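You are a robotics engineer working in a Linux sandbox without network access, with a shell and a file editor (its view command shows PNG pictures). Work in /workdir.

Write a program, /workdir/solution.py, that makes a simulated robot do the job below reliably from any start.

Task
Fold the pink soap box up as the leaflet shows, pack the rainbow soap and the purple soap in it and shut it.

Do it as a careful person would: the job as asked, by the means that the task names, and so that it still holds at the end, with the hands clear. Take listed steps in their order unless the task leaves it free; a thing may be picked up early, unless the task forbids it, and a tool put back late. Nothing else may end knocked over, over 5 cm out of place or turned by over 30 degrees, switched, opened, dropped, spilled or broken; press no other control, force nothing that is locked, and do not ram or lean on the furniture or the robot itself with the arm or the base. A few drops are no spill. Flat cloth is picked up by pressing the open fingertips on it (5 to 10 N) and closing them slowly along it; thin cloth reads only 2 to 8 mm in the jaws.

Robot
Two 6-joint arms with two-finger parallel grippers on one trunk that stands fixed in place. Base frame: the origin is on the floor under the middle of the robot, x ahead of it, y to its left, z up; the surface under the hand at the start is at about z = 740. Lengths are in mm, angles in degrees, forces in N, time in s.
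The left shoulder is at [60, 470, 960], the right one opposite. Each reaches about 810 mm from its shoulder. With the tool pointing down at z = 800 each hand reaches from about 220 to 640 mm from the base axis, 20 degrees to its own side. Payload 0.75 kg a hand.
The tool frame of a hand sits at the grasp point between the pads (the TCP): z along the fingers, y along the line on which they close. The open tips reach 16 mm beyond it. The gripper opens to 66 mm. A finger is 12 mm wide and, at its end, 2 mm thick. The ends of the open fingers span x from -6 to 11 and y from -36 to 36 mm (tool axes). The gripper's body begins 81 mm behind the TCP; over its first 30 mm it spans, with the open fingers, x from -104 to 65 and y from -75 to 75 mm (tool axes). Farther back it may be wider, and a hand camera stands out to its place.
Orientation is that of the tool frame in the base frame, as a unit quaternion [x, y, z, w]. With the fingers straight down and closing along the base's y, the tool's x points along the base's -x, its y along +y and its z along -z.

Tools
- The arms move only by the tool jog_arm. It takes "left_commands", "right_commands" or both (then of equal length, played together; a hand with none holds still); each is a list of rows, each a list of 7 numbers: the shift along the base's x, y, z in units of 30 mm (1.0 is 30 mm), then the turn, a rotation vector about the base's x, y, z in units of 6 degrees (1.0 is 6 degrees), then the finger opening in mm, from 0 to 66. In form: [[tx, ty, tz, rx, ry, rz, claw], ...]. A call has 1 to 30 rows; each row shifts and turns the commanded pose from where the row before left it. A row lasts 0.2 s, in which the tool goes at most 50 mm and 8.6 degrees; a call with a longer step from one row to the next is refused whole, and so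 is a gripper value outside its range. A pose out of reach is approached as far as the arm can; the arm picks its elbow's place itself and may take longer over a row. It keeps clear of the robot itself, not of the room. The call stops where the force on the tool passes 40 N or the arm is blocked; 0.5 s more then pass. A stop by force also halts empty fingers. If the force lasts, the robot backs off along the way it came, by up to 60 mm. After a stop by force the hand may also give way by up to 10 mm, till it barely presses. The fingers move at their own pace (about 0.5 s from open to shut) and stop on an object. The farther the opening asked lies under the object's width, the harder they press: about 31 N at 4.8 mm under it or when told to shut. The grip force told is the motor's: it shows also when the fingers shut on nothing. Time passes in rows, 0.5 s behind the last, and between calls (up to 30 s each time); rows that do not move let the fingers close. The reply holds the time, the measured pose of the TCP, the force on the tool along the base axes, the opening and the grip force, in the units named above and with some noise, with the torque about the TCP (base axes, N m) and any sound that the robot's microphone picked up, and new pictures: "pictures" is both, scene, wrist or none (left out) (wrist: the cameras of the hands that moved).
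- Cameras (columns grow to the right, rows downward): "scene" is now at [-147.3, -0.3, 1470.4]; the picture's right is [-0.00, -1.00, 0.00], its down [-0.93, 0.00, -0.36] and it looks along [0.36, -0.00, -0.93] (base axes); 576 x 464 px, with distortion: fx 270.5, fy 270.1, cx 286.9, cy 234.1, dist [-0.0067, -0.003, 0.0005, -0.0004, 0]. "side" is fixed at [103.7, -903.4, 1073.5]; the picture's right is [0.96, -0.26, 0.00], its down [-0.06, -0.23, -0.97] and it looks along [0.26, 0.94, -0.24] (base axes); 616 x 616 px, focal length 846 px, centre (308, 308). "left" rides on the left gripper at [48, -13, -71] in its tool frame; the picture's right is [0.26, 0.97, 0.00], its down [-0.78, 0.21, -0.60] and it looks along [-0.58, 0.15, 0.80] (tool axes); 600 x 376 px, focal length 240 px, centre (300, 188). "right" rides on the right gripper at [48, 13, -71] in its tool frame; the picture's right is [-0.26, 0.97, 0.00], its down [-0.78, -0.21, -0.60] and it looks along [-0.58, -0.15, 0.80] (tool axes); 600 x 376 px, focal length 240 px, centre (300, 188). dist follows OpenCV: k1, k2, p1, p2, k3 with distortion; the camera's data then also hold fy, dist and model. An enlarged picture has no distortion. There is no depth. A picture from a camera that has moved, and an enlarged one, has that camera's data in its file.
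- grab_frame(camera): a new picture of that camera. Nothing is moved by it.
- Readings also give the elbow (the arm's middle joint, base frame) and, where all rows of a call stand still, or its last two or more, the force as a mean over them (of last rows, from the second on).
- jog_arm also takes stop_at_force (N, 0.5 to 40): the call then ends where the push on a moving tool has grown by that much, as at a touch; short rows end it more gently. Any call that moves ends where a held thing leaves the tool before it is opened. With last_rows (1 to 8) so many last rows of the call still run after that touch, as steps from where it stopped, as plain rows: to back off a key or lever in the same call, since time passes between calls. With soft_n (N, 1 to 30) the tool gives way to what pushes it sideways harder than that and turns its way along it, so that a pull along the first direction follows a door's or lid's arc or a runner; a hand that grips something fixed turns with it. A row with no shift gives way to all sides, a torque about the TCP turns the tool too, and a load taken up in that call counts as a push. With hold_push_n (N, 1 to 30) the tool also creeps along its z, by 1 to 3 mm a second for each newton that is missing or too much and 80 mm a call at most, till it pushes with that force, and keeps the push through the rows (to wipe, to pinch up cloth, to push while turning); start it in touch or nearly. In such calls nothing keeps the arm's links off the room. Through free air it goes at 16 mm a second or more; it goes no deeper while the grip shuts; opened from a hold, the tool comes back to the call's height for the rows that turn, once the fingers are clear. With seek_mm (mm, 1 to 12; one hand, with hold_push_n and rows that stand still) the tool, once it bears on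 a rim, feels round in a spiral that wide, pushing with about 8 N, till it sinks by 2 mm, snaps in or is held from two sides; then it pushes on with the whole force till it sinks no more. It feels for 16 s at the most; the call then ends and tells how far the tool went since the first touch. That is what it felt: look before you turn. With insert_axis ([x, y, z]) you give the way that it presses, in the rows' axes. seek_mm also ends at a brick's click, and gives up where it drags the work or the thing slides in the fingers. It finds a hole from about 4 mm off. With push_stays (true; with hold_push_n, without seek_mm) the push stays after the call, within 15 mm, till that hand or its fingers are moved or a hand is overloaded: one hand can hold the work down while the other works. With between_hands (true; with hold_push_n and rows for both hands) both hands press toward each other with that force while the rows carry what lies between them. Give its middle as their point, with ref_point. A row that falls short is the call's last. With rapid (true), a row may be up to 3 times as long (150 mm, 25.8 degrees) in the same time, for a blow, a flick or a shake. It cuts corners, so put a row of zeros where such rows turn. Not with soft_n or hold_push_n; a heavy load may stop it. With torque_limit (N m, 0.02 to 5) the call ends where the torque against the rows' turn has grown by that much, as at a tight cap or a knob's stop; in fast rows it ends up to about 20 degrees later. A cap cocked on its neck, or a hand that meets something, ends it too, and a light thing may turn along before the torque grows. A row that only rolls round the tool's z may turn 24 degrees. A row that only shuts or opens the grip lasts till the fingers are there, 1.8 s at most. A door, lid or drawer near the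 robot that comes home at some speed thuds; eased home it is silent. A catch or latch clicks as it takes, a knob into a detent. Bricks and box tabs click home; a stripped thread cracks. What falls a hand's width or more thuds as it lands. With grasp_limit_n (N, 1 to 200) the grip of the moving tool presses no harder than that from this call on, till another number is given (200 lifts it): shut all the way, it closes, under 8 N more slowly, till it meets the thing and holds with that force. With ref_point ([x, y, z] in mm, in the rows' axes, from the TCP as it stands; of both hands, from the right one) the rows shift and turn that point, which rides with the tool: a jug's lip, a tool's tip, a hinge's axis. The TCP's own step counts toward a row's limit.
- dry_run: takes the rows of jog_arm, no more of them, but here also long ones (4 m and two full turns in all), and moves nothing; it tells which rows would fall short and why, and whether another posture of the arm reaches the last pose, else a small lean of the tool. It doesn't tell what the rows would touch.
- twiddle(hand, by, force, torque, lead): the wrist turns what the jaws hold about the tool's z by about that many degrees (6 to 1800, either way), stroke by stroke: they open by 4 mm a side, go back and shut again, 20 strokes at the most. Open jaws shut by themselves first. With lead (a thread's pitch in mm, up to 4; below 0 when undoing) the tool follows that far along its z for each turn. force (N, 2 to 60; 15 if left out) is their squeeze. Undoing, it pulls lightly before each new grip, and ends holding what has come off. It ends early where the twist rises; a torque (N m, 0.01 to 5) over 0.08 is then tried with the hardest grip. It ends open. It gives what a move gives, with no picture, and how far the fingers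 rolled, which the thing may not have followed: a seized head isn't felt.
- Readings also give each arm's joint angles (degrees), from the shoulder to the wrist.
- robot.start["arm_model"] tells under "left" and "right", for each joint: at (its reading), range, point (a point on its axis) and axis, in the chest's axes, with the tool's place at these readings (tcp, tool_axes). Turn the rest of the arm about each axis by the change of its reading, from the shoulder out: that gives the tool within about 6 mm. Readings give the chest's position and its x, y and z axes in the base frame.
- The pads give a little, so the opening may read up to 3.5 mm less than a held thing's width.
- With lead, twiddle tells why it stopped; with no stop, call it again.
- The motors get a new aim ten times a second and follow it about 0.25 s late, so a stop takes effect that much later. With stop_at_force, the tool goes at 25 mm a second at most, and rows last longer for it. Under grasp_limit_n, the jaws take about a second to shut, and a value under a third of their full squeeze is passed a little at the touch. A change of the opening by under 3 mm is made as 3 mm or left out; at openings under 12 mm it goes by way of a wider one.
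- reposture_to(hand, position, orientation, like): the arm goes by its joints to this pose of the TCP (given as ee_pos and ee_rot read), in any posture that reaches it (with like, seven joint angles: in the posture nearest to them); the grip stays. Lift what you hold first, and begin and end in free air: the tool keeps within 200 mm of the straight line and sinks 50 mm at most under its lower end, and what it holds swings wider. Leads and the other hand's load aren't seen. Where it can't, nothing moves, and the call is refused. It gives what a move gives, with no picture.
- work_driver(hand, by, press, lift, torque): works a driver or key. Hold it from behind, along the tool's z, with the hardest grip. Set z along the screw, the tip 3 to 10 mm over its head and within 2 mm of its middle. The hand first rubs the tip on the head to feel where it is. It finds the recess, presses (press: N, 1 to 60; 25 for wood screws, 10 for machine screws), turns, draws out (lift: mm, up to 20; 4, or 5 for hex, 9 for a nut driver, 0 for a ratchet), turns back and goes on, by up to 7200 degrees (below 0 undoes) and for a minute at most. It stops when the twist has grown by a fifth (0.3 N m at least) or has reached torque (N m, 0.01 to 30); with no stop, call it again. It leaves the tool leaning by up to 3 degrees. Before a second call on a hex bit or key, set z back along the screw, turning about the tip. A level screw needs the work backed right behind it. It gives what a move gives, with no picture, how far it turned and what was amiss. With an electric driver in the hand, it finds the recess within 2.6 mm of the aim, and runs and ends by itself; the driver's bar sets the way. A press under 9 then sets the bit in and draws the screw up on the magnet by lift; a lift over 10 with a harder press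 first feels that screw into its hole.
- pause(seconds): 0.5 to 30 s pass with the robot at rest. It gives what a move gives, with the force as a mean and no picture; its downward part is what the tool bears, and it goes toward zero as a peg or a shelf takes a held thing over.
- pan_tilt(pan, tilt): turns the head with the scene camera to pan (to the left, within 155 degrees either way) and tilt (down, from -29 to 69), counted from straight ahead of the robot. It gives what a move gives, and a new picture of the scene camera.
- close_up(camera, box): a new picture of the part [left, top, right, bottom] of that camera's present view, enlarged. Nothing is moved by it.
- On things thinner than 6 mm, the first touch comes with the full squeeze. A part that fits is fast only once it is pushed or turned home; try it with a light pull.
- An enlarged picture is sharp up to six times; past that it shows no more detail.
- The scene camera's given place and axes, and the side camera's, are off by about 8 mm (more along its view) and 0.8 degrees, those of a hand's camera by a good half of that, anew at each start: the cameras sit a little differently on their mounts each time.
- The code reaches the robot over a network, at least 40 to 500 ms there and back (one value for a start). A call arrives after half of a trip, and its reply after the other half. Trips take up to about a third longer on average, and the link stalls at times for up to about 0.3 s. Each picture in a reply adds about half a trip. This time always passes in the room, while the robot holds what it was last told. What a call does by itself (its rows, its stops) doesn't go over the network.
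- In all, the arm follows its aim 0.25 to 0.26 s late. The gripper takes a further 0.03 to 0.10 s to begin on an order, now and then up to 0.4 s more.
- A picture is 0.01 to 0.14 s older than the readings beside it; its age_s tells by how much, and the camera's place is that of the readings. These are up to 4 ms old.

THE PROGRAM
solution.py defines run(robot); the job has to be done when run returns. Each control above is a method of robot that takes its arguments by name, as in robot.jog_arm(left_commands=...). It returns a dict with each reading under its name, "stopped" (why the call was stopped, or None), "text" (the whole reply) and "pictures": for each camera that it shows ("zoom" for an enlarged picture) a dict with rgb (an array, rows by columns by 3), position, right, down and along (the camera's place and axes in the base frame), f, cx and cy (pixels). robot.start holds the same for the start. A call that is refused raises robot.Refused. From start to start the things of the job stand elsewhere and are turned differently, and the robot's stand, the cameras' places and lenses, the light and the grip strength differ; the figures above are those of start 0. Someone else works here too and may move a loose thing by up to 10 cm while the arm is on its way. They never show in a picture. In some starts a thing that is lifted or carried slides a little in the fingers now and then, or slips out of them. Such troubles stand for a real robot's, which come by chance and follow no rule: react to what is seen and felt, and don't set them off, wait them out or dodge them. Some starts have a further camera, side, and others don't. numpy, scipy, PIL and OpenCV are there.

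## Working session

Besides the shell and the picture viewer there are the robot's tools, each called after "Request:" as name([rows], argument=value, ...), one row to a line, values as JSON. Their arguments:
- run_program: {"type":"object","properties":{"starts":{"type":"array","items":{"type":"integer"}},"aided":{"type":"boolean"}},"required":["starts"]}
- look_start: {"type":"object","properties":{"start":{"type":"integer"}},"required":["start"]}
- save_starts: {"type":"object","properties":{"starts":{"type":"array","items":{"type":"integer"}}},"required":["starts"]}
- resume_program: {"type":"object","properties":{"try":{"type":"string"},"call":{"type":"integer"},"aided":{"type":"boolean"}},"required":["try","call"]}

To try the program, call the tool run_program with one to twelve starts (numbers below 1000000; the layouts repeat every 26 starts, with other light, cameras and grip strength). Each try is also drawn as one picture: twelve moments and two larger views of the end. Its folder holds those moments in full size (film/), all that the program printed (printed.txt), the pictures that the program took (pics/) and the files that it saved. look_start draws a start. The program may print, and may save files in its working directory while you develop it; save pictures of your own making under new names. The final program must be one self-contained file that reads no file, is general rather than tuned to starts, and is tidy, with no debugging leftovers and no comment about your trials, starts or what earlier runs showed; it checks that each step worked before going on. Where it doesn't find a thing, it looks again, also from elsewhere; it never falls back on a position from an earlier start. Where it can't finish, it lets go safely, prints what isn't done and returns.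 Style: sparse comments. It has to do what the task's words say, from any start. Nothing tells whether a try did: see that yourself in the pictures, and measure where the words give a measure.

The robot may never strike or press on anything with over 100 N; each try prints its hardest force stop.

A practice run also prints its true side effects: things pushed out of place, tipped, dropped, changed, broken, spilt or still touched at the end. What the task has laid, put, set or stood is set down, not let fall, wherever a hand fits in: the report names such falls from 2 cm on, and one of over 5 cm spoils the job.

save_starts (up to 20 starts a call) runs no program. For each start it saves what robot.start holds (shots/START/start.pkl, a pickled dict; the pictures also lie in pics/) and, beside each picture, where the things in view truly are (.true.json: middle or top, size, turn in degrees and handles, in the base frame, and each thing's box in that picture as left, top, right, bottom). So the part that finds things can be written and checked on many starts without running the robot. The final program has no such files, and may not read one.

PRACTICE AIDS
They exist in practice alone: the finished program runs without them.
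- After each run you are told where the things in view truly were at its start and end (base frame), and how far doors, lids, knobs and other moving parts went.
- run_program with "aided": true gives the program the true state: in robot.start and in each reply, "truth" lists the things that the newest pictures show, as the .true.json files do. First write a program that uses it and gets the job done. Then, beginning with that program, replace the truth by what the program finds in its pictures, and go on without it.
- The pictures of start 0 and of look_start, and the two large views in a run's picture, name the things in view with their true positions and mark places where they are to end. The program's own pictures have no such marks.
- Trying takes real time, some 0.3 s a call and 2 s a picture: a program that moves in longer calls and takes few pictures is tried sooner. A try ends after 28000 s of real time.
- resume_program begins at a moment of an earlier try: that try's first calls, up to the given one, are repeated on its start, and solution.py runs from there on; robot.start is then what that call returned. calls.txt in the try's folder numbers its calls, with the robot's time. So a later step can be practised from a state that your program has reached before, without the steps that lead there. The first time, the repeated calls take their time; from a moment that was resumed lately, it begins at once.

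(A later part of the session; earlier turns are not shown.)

View /workdir/dev/m.png

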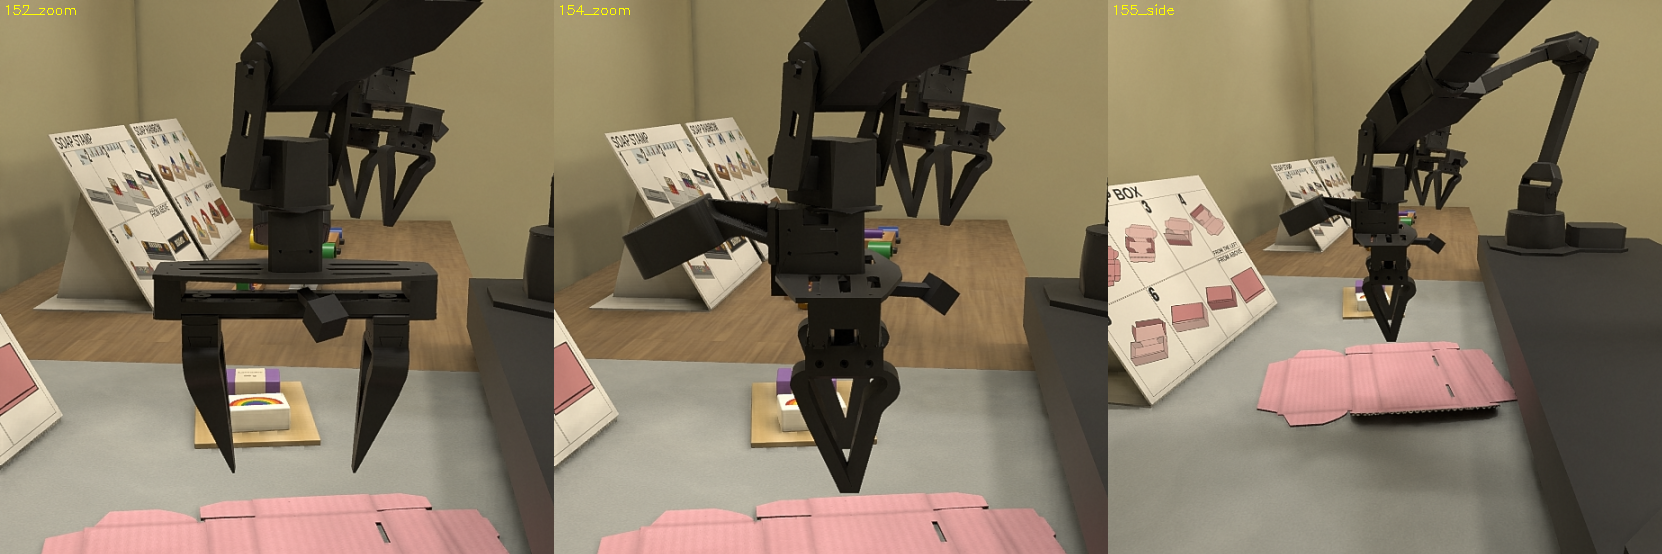

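```bash
cd /workdir; ls; ls runs; wc -l src/*.py dev/*.py; cat src/a_core.py
```

```text
dev
pics
runs
shots
solution.py
src
start0
003_start7
004_start9
005_start9
006_start17
007_start17
007_start3
008_start9
009_start9
010_start9
011_start9
  287 src/a_core.py
  133 src/b_vision.py
   83 src/c_calib.py
   20 dev/a3.py
   10 dev/a3b.py
   23 dev/a4.py
   29 dev/a5.py
   28 dev/a6.py
   36 dev/a7.py
    7 dev/build.py
   27 dev/e1.py
   28 dev/e2.py
   27 dev/e3.py
   22 dev/e4.py
   69 dev/harness.py
   70 dev/lib0.py
   14 dev/mont.py
   10 dev/rect.py
   12 dev/t_find.py
   57 dev/vis0.py
   20 dev/x1.py
   27 dev/x2.py
   26 dev/x3.py
 1065 total
"""Folds the pink mailer box, packs both soaps and shuts the lid."""
import cv2
import numpy as np
from scipy.optimize import least_squares
from scipy.spatial.transform import Rotation

TABLE = 740.0
UP = np.array([0.0, 0.0, 1.0])
TIP = np.array([2.7, 0.0, 16.0])  # middle between the finger ends, tool frame


class Failed(Exception):
    pass


def vec(*v):
    return np.array(v, float)


def unit(v):
    return np.asarray(v, float) / np.linalg.norm(v)


def cross(a, b):
    return vec(a[1] * b[2] - a[2] * b[1], a[2] * b[0] - a[0] * b[2], a[0] * b[1] - a[1] * b[0])


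def exp3(w):
    return cv2.Rodrigues(np.asarray(w, float))[0]


def log3(R):
    v = vec(R[2, 1] - R[1, 2], R[0, 2] - R[2, 0], R[1, 0] - R[0, 1]) / 2
    s, c = np.linalg.norm(v), (np.trace(R) - 1) / 2
    if c < -0.99:
        return Rotation.from_matrix(R).as_rotvec()
    return v if s < 1e-9 else v * np.arctan2(s, c) / s


def turn(axis, degrees):
    return exp3(unit(axis) * np.radians(degrees))


def wrap(degrees):
    return (degrees + 180) % 360 - 180


def sind(a):
    return np.sin(np.radians(a))


def cosd(a):
    return np.cos(np.radians(a))


class Pose:
    def __init__(self, p, R=np.eye(3)):
        self.p, self.R = np.array(p, float), R

    def __mul__(self, other):
        return Pose(self.p + self.R @ other.p, self.R @ other.R)

    def __call__(self, points):
        return np.asarray(points, float) @ self.R.T + self.p

    def inv(self):
        return Pose(-self.R.T @ self.p, self.R.T)

    def shifted(self, *d):
        return Pose(self.p + np.ravel(d), self.R)

    def to(self, other):
        return np.r_[other.p - self.p, log3(other.R @ self.R.T)]

    def step(self, d):
        return Pose(self.p + d[:3], exp3(d[3:]) @ self.R)

    def swung(self, point, axis, degrees):
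        R = turn(axis, degrees)
        return Pose(point + R @ (self.p - point), R @ self.R)

    @property
    def yaw(self):
        return np.degrees(np.arctan2(self.R[1, 0], self.R[0, 0]))


def flat_pose(x, y, yaw):
    return Pose([x, y, TABLE], turn(UP, yaw))


def aim(heading, lean, roll=0.0):
    """Tool axes for fingers that lean from straight down toward a heading.

    At roll 0 the jaws close crosswise to the heading, with the camera below the fingers.
    """
    return turn(UP, heading) @ turn((0, 1, 0), 180 - lean) @ turn(UP, roll)


class Arm:
    """Kinematics, calibration and friction feed-forward of one arm. Poses are those of the finger ends."""

    JOINTS = [0, 1, 3, 4, 5, 6]
    BAND = np.radians([0.2, 0.55, 0.45, 0.15, 0.18, 0.15])
    BAND_PER_NM = np.radians([0, 0.075, 0, 0, 0, 0])
    SAG_PER_NM = np.radians([0, 0.17, 0.085, 0, 0, 0])
    STIFFNESS = vec(140, 260, 230, 60, 60, 30)
    # joint zeros, link lag, link sag (degrees), camera shift (mm), camera turn (degrees)
    CAL_MEAN = np.r_[np.zeros(6), -0.05, -0.15, -0.15, -0.12, -0.05, -0.1, np.zeros(8)]
    CAL_SD = np.r_[1, 1, 1, 2.5, 2.5, 2.5, np.full(6, 0.05), 0.06, 0.15, np.full(3, 4.0), np.full(3, 0.35)]

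    def __init__(self, start, name):
        model, chest = start["arm_model"][name], np.array(start["chest position"])
        self.name, self.sign = name, 1 if name == "left" else -1
        self.zero = np.radians(model["at"])[self.JOINTS]
        self.limits = np.radians(model["range"])[self.JOINTS]
        self.points = np.array(model["point"])[self.JOINTS] + chest
        self.axes = np.array([unit(model["axis"][j]) for j in self.JOINTS])
        axes = Rotation.from_matrix(np.array(model["tool_axes"]).T).as_matrix()
        self.home = Pose(model["tcp"] + chest, axes)
        self.cal = self.CAL_MEAN.copy()
        self.side = np.zeros(6)
        self.read(start)
        self.claw = 66.0
        self.restart()

    def read(self, reply):
        get = lambda key: np.array(reply[f"{self.name}_{key}"], float)
        tcp = Pose(get("ee_pos"), Rotation.from_quat(get("ee_rot")).as_matrix())
        self.q = self.ik(tcp, np.radians(get("joint angles"))[self.JOINTS])[0]
        self.force, self.width = get("ft_force"), float(get("gripper_width"))

    def restart(self):
        """Takes the present state for the commanded one; the filter finds what is off."""
        self.goal, self.load = self.q.copy(), np.zeros(3)
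        self.sent = self.fk(self.q - self.SAG_PER_NM * self.gravity(self.q))[0]
        self.trim = np.zeros(18)  # offset of the command, friction band, local rest
        self.trim_cov = np.diag(np.r_[2, 2, 6, np.radians([0.7] * 3 + [0.1, 0.2, 0.1] + [0.06] * 9)] ** 2)

    def fk(self, q):
        R, t, axes, points = np.eye(3), np.zeros(3), [], []
        for axis, point, angle in zip(self.axes, self.points, q - self.zero):
            axes.append(R @ axis)
            points.append(R @ point + t)
            R = R @ exp3(axis * angle)
            t = points[-1] - R @ point
        return Pose(t, R) * self.home, np.array(axes), np.array(points)

    def jacobian(self, q, offset=np.zeros(3)):
        tcp, axes, points = self.fk(q)
        return tcp, np.r_[np.cross(axes, tcp(offset) - points).T, axes.T]

    def ik(self, tcp, q):
        weight = vec(1, 1, 1, 200, 200, 200)
        for _ in range(40):
            now, J = self.jacobian(q)
            error, J = now.to(tcp) * weight, J * weight[:, None]
            if np.linalg.norm(error) < 0.02:
                break
            d = np.linalg.solve(J.T @ J + 4 * np.eye(6), J.T @ error)
            q = np.clip(q + d * min(1, 0.3 / np.abs(d).max()), *self.limits.T)
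        return q, np.linalg.norm(error)

    def gravity(self, q):
        tcp, axes, p = self.fk(q)
        fore = 0.9 * (p[2] + p[4]) / 2 + 0.3 * p[5] + 0.7 * tcp((0, 0, -100))
        moments = fore + 0.8 * (p[1] + p[2]) / 2 - 2.7 * p[1], fore - 1.9 * p[2]
        return vec(0, *[-0.0098 * axes[j + 1] @ cross(m, UP) for j, m in enumerate(moments)], 0, 0, 0)

    def slack(self, gravity, side, cal):
        sag = vec(0, cal[12] * (gravity[1] - 7.5), cal[13] * (gravity[2] - 4), 0, 0, 0)
        return np.radians(cal[:6] + cal[6:12] * side + sag)

    def true_tcp(self, q, side, cal):
        return self.fk(q + self.slack(self.gravity(q), side, cal))[0]

    @property
    def pose(self):
        return self.true_tcp(self.q, self.side, self.cal) * Pose(TIP)

    @property
    def target(self):
        return self.true_tcp(self.goal, self.side, self.cal) * Pose(TIP)

    def camera(self, mount, q=None, side=None, cal=None):
        q, side, cal = (self.q, self.side, self.cal) if q is None else (q, side, cal)
        return self.true_tcp(q, side, cal) * mount.step(np.r_[cal[14:17], np.radians(cal[17:])])

    def trim_matrix(self, q, side):
        tcp, J = self.jacobian(q)
        weight = vec(1, 1, 1, 200, 200, 200)
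        J = J * weight[:, None]
        inverse = np.linalg.solve(J.T @ J + 400 * np.eye(6), J.T) * weight
        return np.c_[inverse[:, :3], inverse[:, 3:] @ tcp.R, np.diag(side), np.eye(6)]

    def motor_aim(self, q, side, load):
        g = self.gravity(q)
        push = self.jacobian(q, TIP)[1][:3].T @ load / 1000 / self.STIFFNESS
        band = self.BAND + self.BAND_PER_NM * np.abs(g)
        return q + band * side - self.SAG_PER_NM * g + push + self.trim_matrix(q, side) @ self.trim

    def learn(self, moved):
        """After a move through free air, what is left of the error trims the feed-forward."""
        drift = np.radians(0.1) * min(1.0, np.abs(moved).max() / 0.3 + 0.2)
        self.trim_cov[12:, 12:] += np.eye(6) * drift ** 2
        sliding = np.abs(self.side) > 0.99
        if sliding.any():
            H = self.trim_matrix(self.goal, self.side)[sliding]
            gain = self.trim_cov @ H.T @ np.linalg.inv(H @ self.trim_cov @ H.T + np.eye(len(H)) * np.radians(0.07) ** 2)
            self.trim += gain @ np.clip((self.goal - self.q)[sliding], -0.03, 0.03)
            self.trim_cov -= gain @ H @ self.trim_cov

    def trace(self, poses, speed):
        """Link angles along straight lines through the poses, with the index of the pose that each leads to."""
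        now, path = self.target, []
        q = self.goal + self.slack(self.gravity(self.goal), self.side, self.cal)
        for index, pose in enumerate(poses):
            d = now.to(pose)
            n = int(np.ceil(max(np.linalg.norm(d[:3]) / speed, np.linalg.norm(d[3:]) / min(0.1, speed / 90), 1e-3)))
            for k in range(1, n + 1):
                q, miss = self.ik(now.step(d * k / n) * Pose(-TIP), q)
                if miss > 3:
                    raise Failed(f"the {self.name} hand can't reach {pose.p.round()}")
                path.append((q, index))
            now = pose
        return path

    def row(self, q):
        tcp = self.fk(q)[0]
        d, self.sent = self.sent.to(tcp), tcp
        n = int(max(np.linalg.norm(d[:3]) / 48, np.degrees(np.linalg.norm(d[3:])) / 8.4)) + 1
        return [[*map(float, d[:3] / 30 / n), *map(float, np.degrees(d[3:]) / 6 / n), float(self.claw)]] * n

    def rows(self, path, claw, load):
        rows = []
        link = self.goal + self.slack(self.gravity(self.goal), self.side, self.cal)
        load0, load1 = self.load, self.load if load is None else np.array(load, float)
        self.claw = self.claw if claw is None else claw
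        for k, (q, _) in enumerate(path):
            side = np.clip(self.side + (q - link) / np.radians(0.05), -1, 1)
            # Joints that turn back are first taken across their dead band.
            if np.abs(side - self.side)[:3].max() > 1 and np.abs(q - link).max() < 0.04:
                here = link - self.slack(self.gravity(self.goal), side, self.cal)
                rows += self.row(self.motor_aim(here, side, self.load))
            self.side, link = side, q
            self.load = load0 + (load1 - load0) * (k + 1) / len(path)
            self.goal = q - self.slack(self.gravity(self.goal), side, self.cal)
            rows += self.row(self.motor_aim(self.goal, side, self.load))
        return rows


class Rig:
    def __init__(self, robot):
        self.robot = robot
        self.left, self.right = Arm(robot.start, "left"), Arm(robot.start, "right")
        self.arms = self.left, self.right

    def send(self, rows):
        length = max(map(len, rows.values()))
        for arm, own in rows.items():
            own += [[0.0] * 6 + [float(arm.claw)]] * (length - len(own))
        for k in range(0, length, 30):
            reply = self.robot.jog_arm(**{f"{arm.name}_commands": own[k:k + 30] for arm, own in rows.items()})
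            for arm in self.arms:
                arm.read(reply)
            if reply["stopped"]:
                for arm in rows:
                    arm.restart()
                raise Failed(f"a move was stopped: {reply['stopped']}")
        return reply

    def move(self, arm, *poses, speed=25.0, claw=None, load=None, free=False):
        """Speed is in mm a row; load is the force to exert, free tells that nothing is touched."""
        before = arm.goal
        reply = self.send({arm: arm.rows(arm.trace(poses or [arm.target], speed), claw, load)})
        if free:
            arm.learn(arm.goal - before)
        return reply

    def settle(self, arm, pose, tolerance=0.8):
        for _ in range(3):
            if np.linalg.norm(arm.pose.p - pose.p) < tolerance:
                break
            arm.goal = arm.q.copy()
            self.move(arm, pose, speed=4, free=True)

    def grab(self, camera):
        return View(self.robot.grab_frame(camera=camera)["pictures"][camera])
```

```bash
cd /workdir; cat src/b_vision.py src/c_calib.py
```

```text
class View:
    def __init__(self, picture):
        self.rgb, self.f = picture["rgb"], picture["f"]
        self.centre = vec(picture["cx"], picture["cy"]) - 0.5
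        axes = np.stack([picture["right"], picture["down"], picture["along"]], 1)
        self.pose = Pose(picture["position"], Rotation.from_matrix(axes).as_matrix())
        smooth = cv2.GaussianBlur(self.rgb.astype(np.float32), (0, 0), 0.7)
        self.light = smooth.mean(2)
        self.red = smooth[..., 0] + smooth[..., 2] - 2 * smooth[..., 1]
        r, g, b = np.moveaxis(np.log(cv2.blur(smooth, (3, 3)) + 8), 2, 0)
        self.magenta, self.warm = r + b - 2 * g, r - b
        self.pink = (self.magenta > 0.15) & (self.warm > 0.05) & (self.light > 40)

    def pixels(self, local):
        return self.centre + self.f * local[..., :2] / np.maximum(local[..., 2:], 1)

    def project(self, points):
        return self.pixels(self.pose.inv()(points))

    def on_level(self, uv, z):
        ray = self.pose.R @ np.r_[(uv - self.centre) / self.f, 1]
        return self.pose.p + ray * (z - self.pose.p[2]) / ray[2]


def sample(image, uv):
    uv = uv.astype(np.float32)
    return cv2.remap(image.astype(np.float32), uv[..., 0], uv[..., 1], cv2.INTER_LINEAR, borderValue=np.nan)


def finger_corners(view, light, mount):
    """The two end corners of each open finger, from a picture with a light ground behind them."""
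    found = []
    for y in (-33, 33):
        uv = view.pixels(mount.inv()(TIP + [[5, y, 0], [-5, y, 0], [0, y, -16]]))
        u, v = uv[:2].mean(0).astype(int) - 50
        patch = cv2.resize(light[v:v + 100, u:u + 100], None, fx=4, fy=4, interpolation=cv2.INTER_CUBIC)
        dark, bright = np.percentile(patch, [5, 65])
        _, labels, stats, _ = cv2.connectedComponentsWithStats((patch < dark + 0.45 * (bright - dark)).astype(np.uint8))
        points = (np.argwhere(labels == 1 + stats[1:, 4].argmax())[:, ::-1] + 0.5) / 4 - 0.5 + (u, v)
        along = unit(uv[0] - uv[1])
        out = vec(along[1], -along[0])
        out *= np.sign(out @ (uv[0] - uv[2]))
        for direction in (out + 0.9 * along, out - 0.3 * along):
            reach = points @ direction
            found.append(points[reach > reach.max() - 0.25].mean(0))
    return np.array(found)


# The blank in its own frame: x along the box, y toward the lid, origin under the middle of the floor.
CARD = 2.9
RIM = [(65.8, 208.1), (77.3, 180.5), (82.6, 180.5), (82.6, 173.5), (110.4, 163.1), (110.4, 124.6), (103.2, 110.4),
       (95.3, 100), (83.1, 93.6), (82.6, 87.6), (86.5, 87.6), (90.1, 92.3), (111, 92.3), (120.9, 73), (120.9, 48.2),
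       (122.7, 48.2), (122.7, -48.2), (120.9, -48.2), (120.9, -73.3), (111, -93), (90.1, -93), (87, -88), (84, -88),
       (81.1, -127.8), (65.1, -127.8), (63.3, -130.4), (31.9, -130.4), (30.2, -127.8)]
OUTLINE = np.array(RIM + [(-x, y) for x, y in RIM[::-1]])


def edge_samples(polygon, step=3.0, z=CARD):
    """Points along a clockwise polygon, with the edge's direction and its outward normal."""
    rows = []
    for a, b in zip(polygon, np.roll(polygon, -1, 0)):
        length, (dx, dy) = np.linalg.norm(b - a), unit(b - a)
        if length > 8:
            rows += [(*(a + t * vec(dx, dy)), z, dx, dy, 0, -dy, dx, 0) for t in np.arange(2, length - 2, step)]
    return np.array(rows).reshape(-1, 3, 3)


def top_view(view, image, z, cell):
    x, y = np.meshgrid(np.arange(0, 800, cell), np.arange(-600, 600, cell), indexing="ij")
    return sample(image, view.project(np.stack([x, y, np.full_like(x, z)], -1)))


def find_blank(view, cell=3.0):
    """Rough pose of the flat blank by matching its outline; dark parts may hide it."""
    bright = np.percentile(view.light, 75)
    score = np.where(view.pink, 1.0, np.where(view.light < 0.5 * bright, 0.0, -1.0))
    top = np.nan_to_num(top_view(view, score, TABLE + CARD, cell))
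    half = int(235 / cell)
    top = np.pad(top, half)
    best = (0.0, None)
    for yaw in range(-180, 180, 3):
        shape = np.zeros((2 * half + 1, 2 * half + 1), np.float32)
        corners = OUTLINE @ turn(UP, yaw)[:2, :2].T / cell + half
        cv2.fillPoly(shape, [np.round(corners[:, ::-1] * 16).astype(np.int32)], 1, shift=4)
        margin = cv2.dilate(shape, np.ones((9, 9))) - shape
        match = cv2.matchTemplate(top, shape - margin, cv2.TM_CCORR) / shape.sum()
        i, j = np.unravel_index(match.argmax(), match.shape)
        if match[i, j] > best[0]:
            best = (match[i, j], flat_pose(i * cell, j * cell - 600, yaw))
    return best


def match_edges(view, placed, samples, reach):
    """Where the card ends, searched across each edge. Placed is the model's pose in the camera frame."""
    local = placed(samples[:, 0])
    uv = view.pixels(local)
    tangent = view.pixels(local + 0.1 * samples[:, 1] @ placed.R.T) - uv
    normal = np.c_[-tangent[:, 1], tangent[:, 0]] / (np.linalg.norm(tangent, axis=1)[:, None] + 1e-9)
    normal *= np.sign(((view.pixels(local + 0.1 * samples[:, 2] @ placed.R.T) - uv) * normal).sum(1))[:, None]
    steps = np.arange(-reach - 6, reach + 6.1, 0.5)
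    line = uv[:, None] + normal[:, None] * steps[:, None]
    red, light, pink = (sample(image, line) for image in (view.red, view.light, view.pink))
    bright = light[:, 10:-14] - light[:, 14:-10]
    drop = red[:, 10:-14] - red[:, 14:-10] + 0.3 * np.maximum(bright, 0)
    clean = (pink[:, 6:-18] > 0.5) & (pink[:, 24:] < 0.5) & (light[:, 24:] > 0.45 * light[:, 6:-18])
    drop = np.where(clean & np.isfinite(drop), drop, 0)
    i, j = np.arange(len(uv)), drop.argmax(1).clip(1, drop.shape[1] - 2)
    before, peak, after = drop[i, j - 1], drop[i, j], drop[i, j + 1]
    shift = steps[12:-12][j] + 0.5 * np.clip((after - before) / (2 * (2 * peak - before - after) + 1e-6), -0.5, 0.5)
    return uv + normal * shift[:, None], normal, (peak > 8) & (local[:, 2] > 20)


def fit_edges(view, guess, samples, spread, reaches=(30, 20, 12, 8, 5, 3, 3)):
    """Refines a world pose. Gives it, the number of edge points that agree, and their information."""
    pose, prior = guess, np.diag(1 / np.r_[spread[:3], np.radians(spread[3:])] ** 2)
    to_camera = view.pose.inv()
    for reach in reaches:
        seen, normal, valid = match_edges(view, to_camera * pose, samples, reach)
        if valid.sum() < 15:
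            return guess, 0, np.zeros((6, 6))
        seen, normal = seen[valid], normal[valid]
        for _ in range(4):
            world = pose(samples[valid, 0])
            local = to_camera(world)
            error = ((view.pixels(local) - seen) * normal).sum(1)
            slope = view.f / local[:, 2:] * np.c_[normal, -(normal * local[:, :2]).sum(1) / local[:, 2]] @ view.pose.R.T
            J = np.c_[slope, np.cross(world - pose.p, slope)]
            weight = 1 / (1 + (error / max(0.6, reach / 5)) ** 2) / max(1, reach / 4) ** 2
            information = J.T @ (J * weight[:, None])
            pose = pose.step(-np.linalg.solve(information + prior, J.T @ (weight * error) + prior @ guess.to(pose)))
    return pose, int((np.abs(error) < 1).sum()), information


def camera_mount(arm, view):
    return arm.fk(arm.q)[0].inv() * view.pose


def reachable(arm, pose):
    q, miss = arm.ik(pose * Pose(-TIP), arm.goal)
    return miss < 1 and q[2] > 0.3 and abs(q[4]) > 0.3


def viewpoint(arm, point, R, distance):
    """A pose from which the hand's camera sees the point clear of the fingers."""
    pose = Pose(point - R @ (vec(45, 0, -87) + distance * unit((-0.35, 0, 1))), R)
    pose.p[2] = max(pose.p[2], TABLE + 90)
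    pose.p[0] = np.clip(pose.p[0], 270, 450)
    for _ in range(25):
        if reachable(arm, pose):
            return pose
        pose = pose.shifted(0, 10 * arm.sign, 0)
    return None


def calibrate(rig, blank):
    """Fits joint zeros and camera mounts of both arms to pictures of the blank. Gives the blank's pose."""
    samples, shots, fingers = edge_samples(OUTLINE), [], []
    for arm in rig.arms:
        s, views = arm.sign, []
        for heading, lean, roll in ((50, 5, 0), (90, 35, 0), (90, 40, 80), (100, 20, 30), (10, 30, 0),
                                    (10, 35, -70), (50, 40, -80), (60, 10, 50)):
            pose = viewpoint(arm, blank((0, 20, 0)), aim(-s * heading, lean, -s * roll), 230)
            if pose is None:
                continue
            rig.move(arm, pose, speed=35, claw=66, free=True)
            view = rig.grab(arm.name)
            views.append(view)
            found, count, information = fit_edges(view, blank, samples, vec(20, 20, 10, 4, 4, 5),
                                                  (45, 30, 20, 12, 8, 5, 3, 3))
            if count > 90:
                spread = np.linalg.inv(information + 1e-4 * np.eye(6)) * 0.4 ** 2
                spread += np.diag(np.r_[[0.7] * 3, np.radians([0.15] * 3)] ** 2)
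                shots.append((arm, arm.q, arm.side, camera_mount(arm, view), view.pose.inv() * found,
                              np.linalg.cholesky(np.linalg.inv(spread)).T))
        mount = camera_mount(arm, view)
        fingers.append((view, mount, finger_corners(view, np.percentile([v.light for v in views], 80, axis=0), mount)))
        rig.move(arm, rest_pose(arm), speed=40, free=True)
    corners = TIP + [[x, y, 0] for y in (-33, 33) for x in (5, -5)]

    def unpack(x):
        cals = [Arm.CAL_MEAN + Arm.CAL_SD * part for part in np.split(x[3:], 2)]
        return flat_pose(blank.p[0] + x[0], blank.p[1] + x[1], blank.yaw + x[2] / 3), dict(zip(rig.arms, cals))

    def errors(x):
        pose, cals = unpack(x)
        parts = [weight @ pose.to(arm.camera(mount, q, side, cals[arm]) * seen)
                 for arm, q, side, mount, seen, weight in shots]
        for cal, (view, mount, seen) in zip(cals.values(), fingers):
            camera = mount.step(np.r_[cal[14:17], np.radians(cal[17:])])
            parts.append((view.pixels(camera.inv()(corners)) - seen).ravel() / 0.5)
        return np.concatenate(parts + [x[3:]])

    fit = least_squares(errors, np.zeros(3 + 2 * len(Arm.CAL_SD)), loss="soft_l1", f_scale=2.5)
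    pose, cals = unpack(fit.x)
    for arm in rig.arms:
        arm.cal = cals[arm]
    LOG("calib", len(shots), fit.cost, pose.p, pose.yaw, [a.cal for a in rig.arms], fit.fun[6 * len(shots):][:16])  #DEV
    return pose


def rest_pose(arm):
    return Pose([300, 330 * arm.sign, 940], aim(-30 * arm.sign, 10))


def look(rig, arm):
    """A picture from the hand's camera, placed by the calibrated arm."""
    view = rig.grab(arm.name)
    view.pose = arm.camera(camera_mount(arm, view))
    return view


def placed(point, R, on_tool=(0, 0, 0)):
    """The hand's pose that puts a point of the tool, counted from the finger ends, at a place."""
    return Pose(point - R @ np.array(on_tool, float), R)
```

```bash
cd /workdir; cat dev/harness.py dev/build.py dev/x2.py dev/x3.py dev/mont.py
```

```text
import pickle, base64, traceback
np.set_printoptions(precision=1, suppress=True, linewidth=200)
_LOG = []
class Proxy:
    def __init__(s, robot, n):
        s._r, s.n, s.start, s.Refused, s.truth, s.t = robot, n, robot.start, robot.Refused, {}, 0
        s.note(robot.start)
    def note(s, r):
        t = r.get('truth'); t = t['things'] if isinstance(t, dict) else t
        s.t = r.get('t', s.t)
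        if t and r.get('pictures'): s.truth = {x['name'].replace('pink soap box ', ''): x for x in t}
    def __getattr__(s, name):
        def call(**k):
            s.n += 1
            r = getattr(s._r, name)(**k); s.note(r); s.last = r
            return r
        return call
PX = None
def fmt(a):
    if isinstance(a, (float, np.floating)): return f'{a:.1f}'
    if isinstance(a, (list, tuple)): return '[' + ' '.join(map(fmt, a)) + ']'
    if isinstance(a, dict): return '{' + ' '.join(f'{k}:{fmt(v)}' for k, v in a.items()) + '}'
    return str(a)
def LOG(*a):
    with open('log.txt', 'a') as f: f.write(f'#{PX.n} ' + ' '.join(map(fmt, a)) + '\n')
def short(n): return ''.join(w[0] for w in n.split()).upper() if n not in ('lid',) else 'LID'
def TRUTH(tag='', cam=None):
    if cam: PX.grab_frame(camera=cam)
    T = PX.truth; b = T.get('pink soap box')
    LOG(tag, 'T', {short(n): x['now'] for n, x in T.items() if abs(x.get('now', 0)) > 0.9}, b and [*b['centre'], b['yaw'], b['tilt']])
def ZOOM(cam, P, half):
    c = CAMS[cam]; v = View(c); u = v.project(np.array(P, float)); r = v.f * half / v.pose.inv()(P)[2]
    H, W = c['rgb'].shape[:2]; a = H / W; u = np.clip(u, [r, r * a], [W - r, H - r * a])
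    return PX.close_up(camera=cam, box=[float(u[0] - r), float(u[1] - r * a), float(u[0] + r), float(u[1] + r * a)])
CAMS = {}
def enc(o):
    if isinstance(o, Pose): return ('Pose', o.p, o.R)
    if isinstance(o, Arm): return ('Arm', o.name)
    if isinstance(o, dict): return {k: enc(v) for k, v in o.items()}
    if isinstance(o, list): return [enc(v) for v in o]
    return o
def dec(o, rig=None):
    if isinstance(o, tuple) and o and isinstance(o[0], str) and o[0] == 'Pose': return Pose(o[1], o[2])
    if isinstance(o, tuple) and o and isinstance(o[0], str) and o[0] == 'Arm': return getattr(rig, o[1])
    if isinstance(o, dict): return {k: dec(v, rig) for k, v in o.items()}
    if isinstance(o, list): return [dec(v, rig) for v in o]
    return o
def CHECK(name, job):
    rig = job.rig
    cams = {k: {**v, 'rgb': v['rgb'].shape} for k, v in CAMS.items()}
    pickle.dump((PX.n, [enc(a.__dict__) for a in rig.arms], enc({k: v for k, v in job.__dict__.items() if k != 'rig'}), cams), open(f'ck_{name}.pkl', 'wb'))
    LOG('checkpoint', name, 't', PX.t)
def run(robot):
    global PX
    if RESUME:
        n, arms, state, cams = pickle.loads(base64.b64decode(RESUME))
        PX = Proxy(robot, n); rig = Rig.__new__(Rig); rig.robot = PX
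        rig.left, rig.right = rig.arms = [Arm.__new__(Arm), Arm.__new__(Arm)]
        for a, d in zip(rig.arms, arms): a.__dict__.update(dec(d))
        CAMS.update({k: {**v, 'rgb': np.zeros(v['rgb'], np.uint8)} for k, v in cams.items()})
        job = Job(rig); job.__dict__.update(dec(state, rig))
    else:
        PX = Proxy(robot, 0); job = Job(Rig(PX)); CAMS.update({k: v for k, v in robot.start['pictures'].items() if k in ('side', 'scene')})
    try:
        experiment(job)
    except Exception:
        LOG(traceback.format_exc()[-900:]); print('EXC')
import sys,glob,base64,pickle,os
src=''.join(open(f).read() for f in sorted(glob.glob('/workdir/src/*.py')))
if 'class Job' not in src: src+='\n\nclass Job:\n    def __init__(s,rig): s.rig=rig\n'
ck=open(sys.argv[2],'rb').read() if len(sys.argv)>2 else b''
open('/workdir/solution.py','w').write(src+open('/workdir/dev/harness.py').read()+open(sys.argv[1]).read()+f'\nRESUME={base64.b64encode(ck)!r}\n')
compile(open('/workdir/solution.py').read(),'s','exec')
if ck: print('resume call',pickle.loads(ck)[0])
def seebox(job,a,tag=''):
    v=look(job.rig,a);B,n,_=fit_edges(v,job.box,edge_samples(OUTLINE),vec(15,15,1.5,.4,.4,5))
    job.box=B;LOG('box',tag,B.p,B.yaw,n);return B
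def experiment(job):
    rig=job.rig;L,R=rig.arms;B=job.box
    p=Pose(B((10,0,CARD)),aim(90,35))
    rig.move(R,p.shifted(0,0,25),claw=0,free=True);rig.move(R,p.shifted(0,0,3),speed=4);rig.move(R,load=(0,0,-28))
    for lean,down,push,sp,top in((10,5,6,4,25),(10,5,11,4,25),(0,8,11,4,25),(25,5,11,4,25),(10,5,15,4,25),(10,5,11,8,40)):
        T=aim(B.yaw,lean,-90);f=(0,33,0);d=B.R[:,0];zf=2*sind(lean)
        rig.move(L,placed(B((-130,0,50)),T,f),claw=66,free=True);B=seebox(job,L,f'--- {lean,down,push,sp,top}');B.p[2]=TABLE
        rig.move(L,placed(B((-126,0,8)),T,f),speed=6,free=True)
        at=lambda:B.inv()(L.pose(f))
        rig.move(L,placed(B((-126,0,zf)),T,f),speed=3,load=-down*UP)
        rig.move(L,placed(B((-122.7,0,zf)),T,f),speed=2,load=-down*UP+push*d);LOG('in',at(),L.force)
        rows=[]
        for a in np.arange(5,top+1,5):
            rad=d*cosd(a)-UP*sind(a);tan=d*sind(a)+UP*cosd(a)
            if a%(sp*1.25)==0: rows+=L.rows(L.trace([placed(B((-86.5-36.2*cosd(a),0,zf+36.2*sind(a))),T,f)],10),None,push*rad+1.5*tan)
        rig.send({L:rows});LOG(a,at(),L.force);TRUTH(a,'left')
        if PX.truth.get('left side',{}).get('now',0)>10:
            for a in (45,70,90):
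                rad=d*cosd(a)-UP*sind(a)
                rig.move(L,placed(B((-86.5-34*cosd(a),0,zf+34*sind(a))),T,f),speed=4,load=push*rad*(a<50));LOG(a,at(),L.force);TRUTH(a,'left')
        rig.move(L,placed(B((-135,0,35)),T,f),speed=5,load=(0,0,0));TRUTH('off','left')
        if PX.truth.get('left side',{}).get('now',0)>3:break
    rig.robot.pause(seconds=10);TRUTH('later','left')
    CHECK('lift',job)
def experiment(job):
    rig=job.rig;L,R=rig.arms;B=job.box;B.p[2]=TABLE;B.p[1]-=2
    rig.move(L,L.target.shifted(0,60,60));rig.move(R,R.target.shifted(0,0,20),load=(0,0,0),speed=5)
    p=Pose(B((50,0,CARD)),aim(80,45))
    rig.move(R,p.shifted(0,0,25),claw=0,free=True);rig.move(R,p.shifted(0,0,3),speed=4);rig.move(R,load=(0,0,-20))
    T=aim(B.yaw,40,-90);f=(0,33,0);at=lambda:B.inv()(L.pose(f))
    rig.move(L,placed(B((-135,0,5)),T,f),speed=10,free=True)
    arc=lambda a,r=28:placed(B((-86.5-r*cosd(a)-1.5*sind(a),0,1.5+r*sind(a)-1.5*cosd(a))),T,f)
    rig.move(L,arc(15),speed=5);a0=15
    for top in(60,90,110,125,140,155):
        rig.move(L,*[arc(a) for a in np.linspace(a0,top,6)],speed=5);LOG(top,at(),L.force);TRUTH(top,'left')
        a0=top-50;rig.move(L,*[arc(a) for a in np.linspace(top,a0,4)],speed=8);TRUTH('back','left')
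    rig.move(L,L.target.shifted(0,40,20),rest_pose(L));rig.move(R,R.target.shifted(0,0,60),load=(0,0,0));
    rig.move(R,rest_pose(R),speed=40)
    for x,y,yaw in((0,0,90),(0,69,90),(0,194,90),(104,0,0)):
        a=L if x==0 else R
        v=look(rig,L) ;b=PX.truth.get('pink soap box');TRUTH('before','scene');b=PX.truth['pink soap box'];B=flat_pose(*b['centre'][:2],b['yaw'])
        p=Pose(B((x,y,CARD)),aim(wrap(2*(B.yaw+yaw))/2,0))
        if not reachable(a,p):LOG('skip');continue
        rig.move(a,p.shifted(0,0,70),claw=66,free=True);rig.move(a,p.shifted(0,0,8),speed=10);rig.move(a,p,speed=3,load=(0,0,-5))
        rig.move(a,p.swung(p.p,UP,15),speed=4);LOG(a.force);rig.move(a,a.target.shifted(0,0,70),load=(0,0,0));rig.move(a,rest_pose(a),speed=40)
    TRUTH('end','scene')
    c=View(CAMS['side']);LOG(c.pose.p,c.pose.R[:,2]);hd=np.degrees(np.arctan2(c.pose.R[1,2],c.pose.R[0,2]))
    for roll in(0,90):
        rig.move(L,Pose((330,150,860),aim(wrap(2*(hd+roll))/2,0)),claw=66,free=True);LOG(L.pose.p,L.pose.R[:,0]);ZOOM('side',L.pose.p+[0,0,110],150)
    PX.grab_frame(camera='side')
import sys,cv2,numpy as np
def mont(files,cols,scale=1.0,labels=None):
    ims=[cv2.imread(f) if isinstance(f,str) else f for f in files]
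    ims=[cv2.resize(i,None,fx=scale,fy=scale,interpolation=cv2.INTER_AREA if scale<1 else cv2.INTER_CUBIC) for i in ims]
    h=max(i.shape[0] for i in ims);w=max(i.shape[1] for i in ims)
    rows=(len(ims)+cols-1)//cols
    o=np.zeros((rows*h,cols*w,3),np.uint8)
    for k,i in enumerate(ims):
        r,c=divmod(k,cols); o[r*h:r*h+i.shape[0],c*w:c*w+i.shape[1]]=i
        l=labels[k] if labels else (files[k].split('/')[-1][:-4] if isinstance(files[k],str) else str(k))
        cv2.putText(o,l,(c*w+3,r*h+14),0,0.45,(0,255,255),1)
    return o
if __name__=='__main__':
    cv2.imwrite(sys.argv[1],mont(sys.argv[4:],int(sys.argv[2]),float(sys.argv[3])))
```

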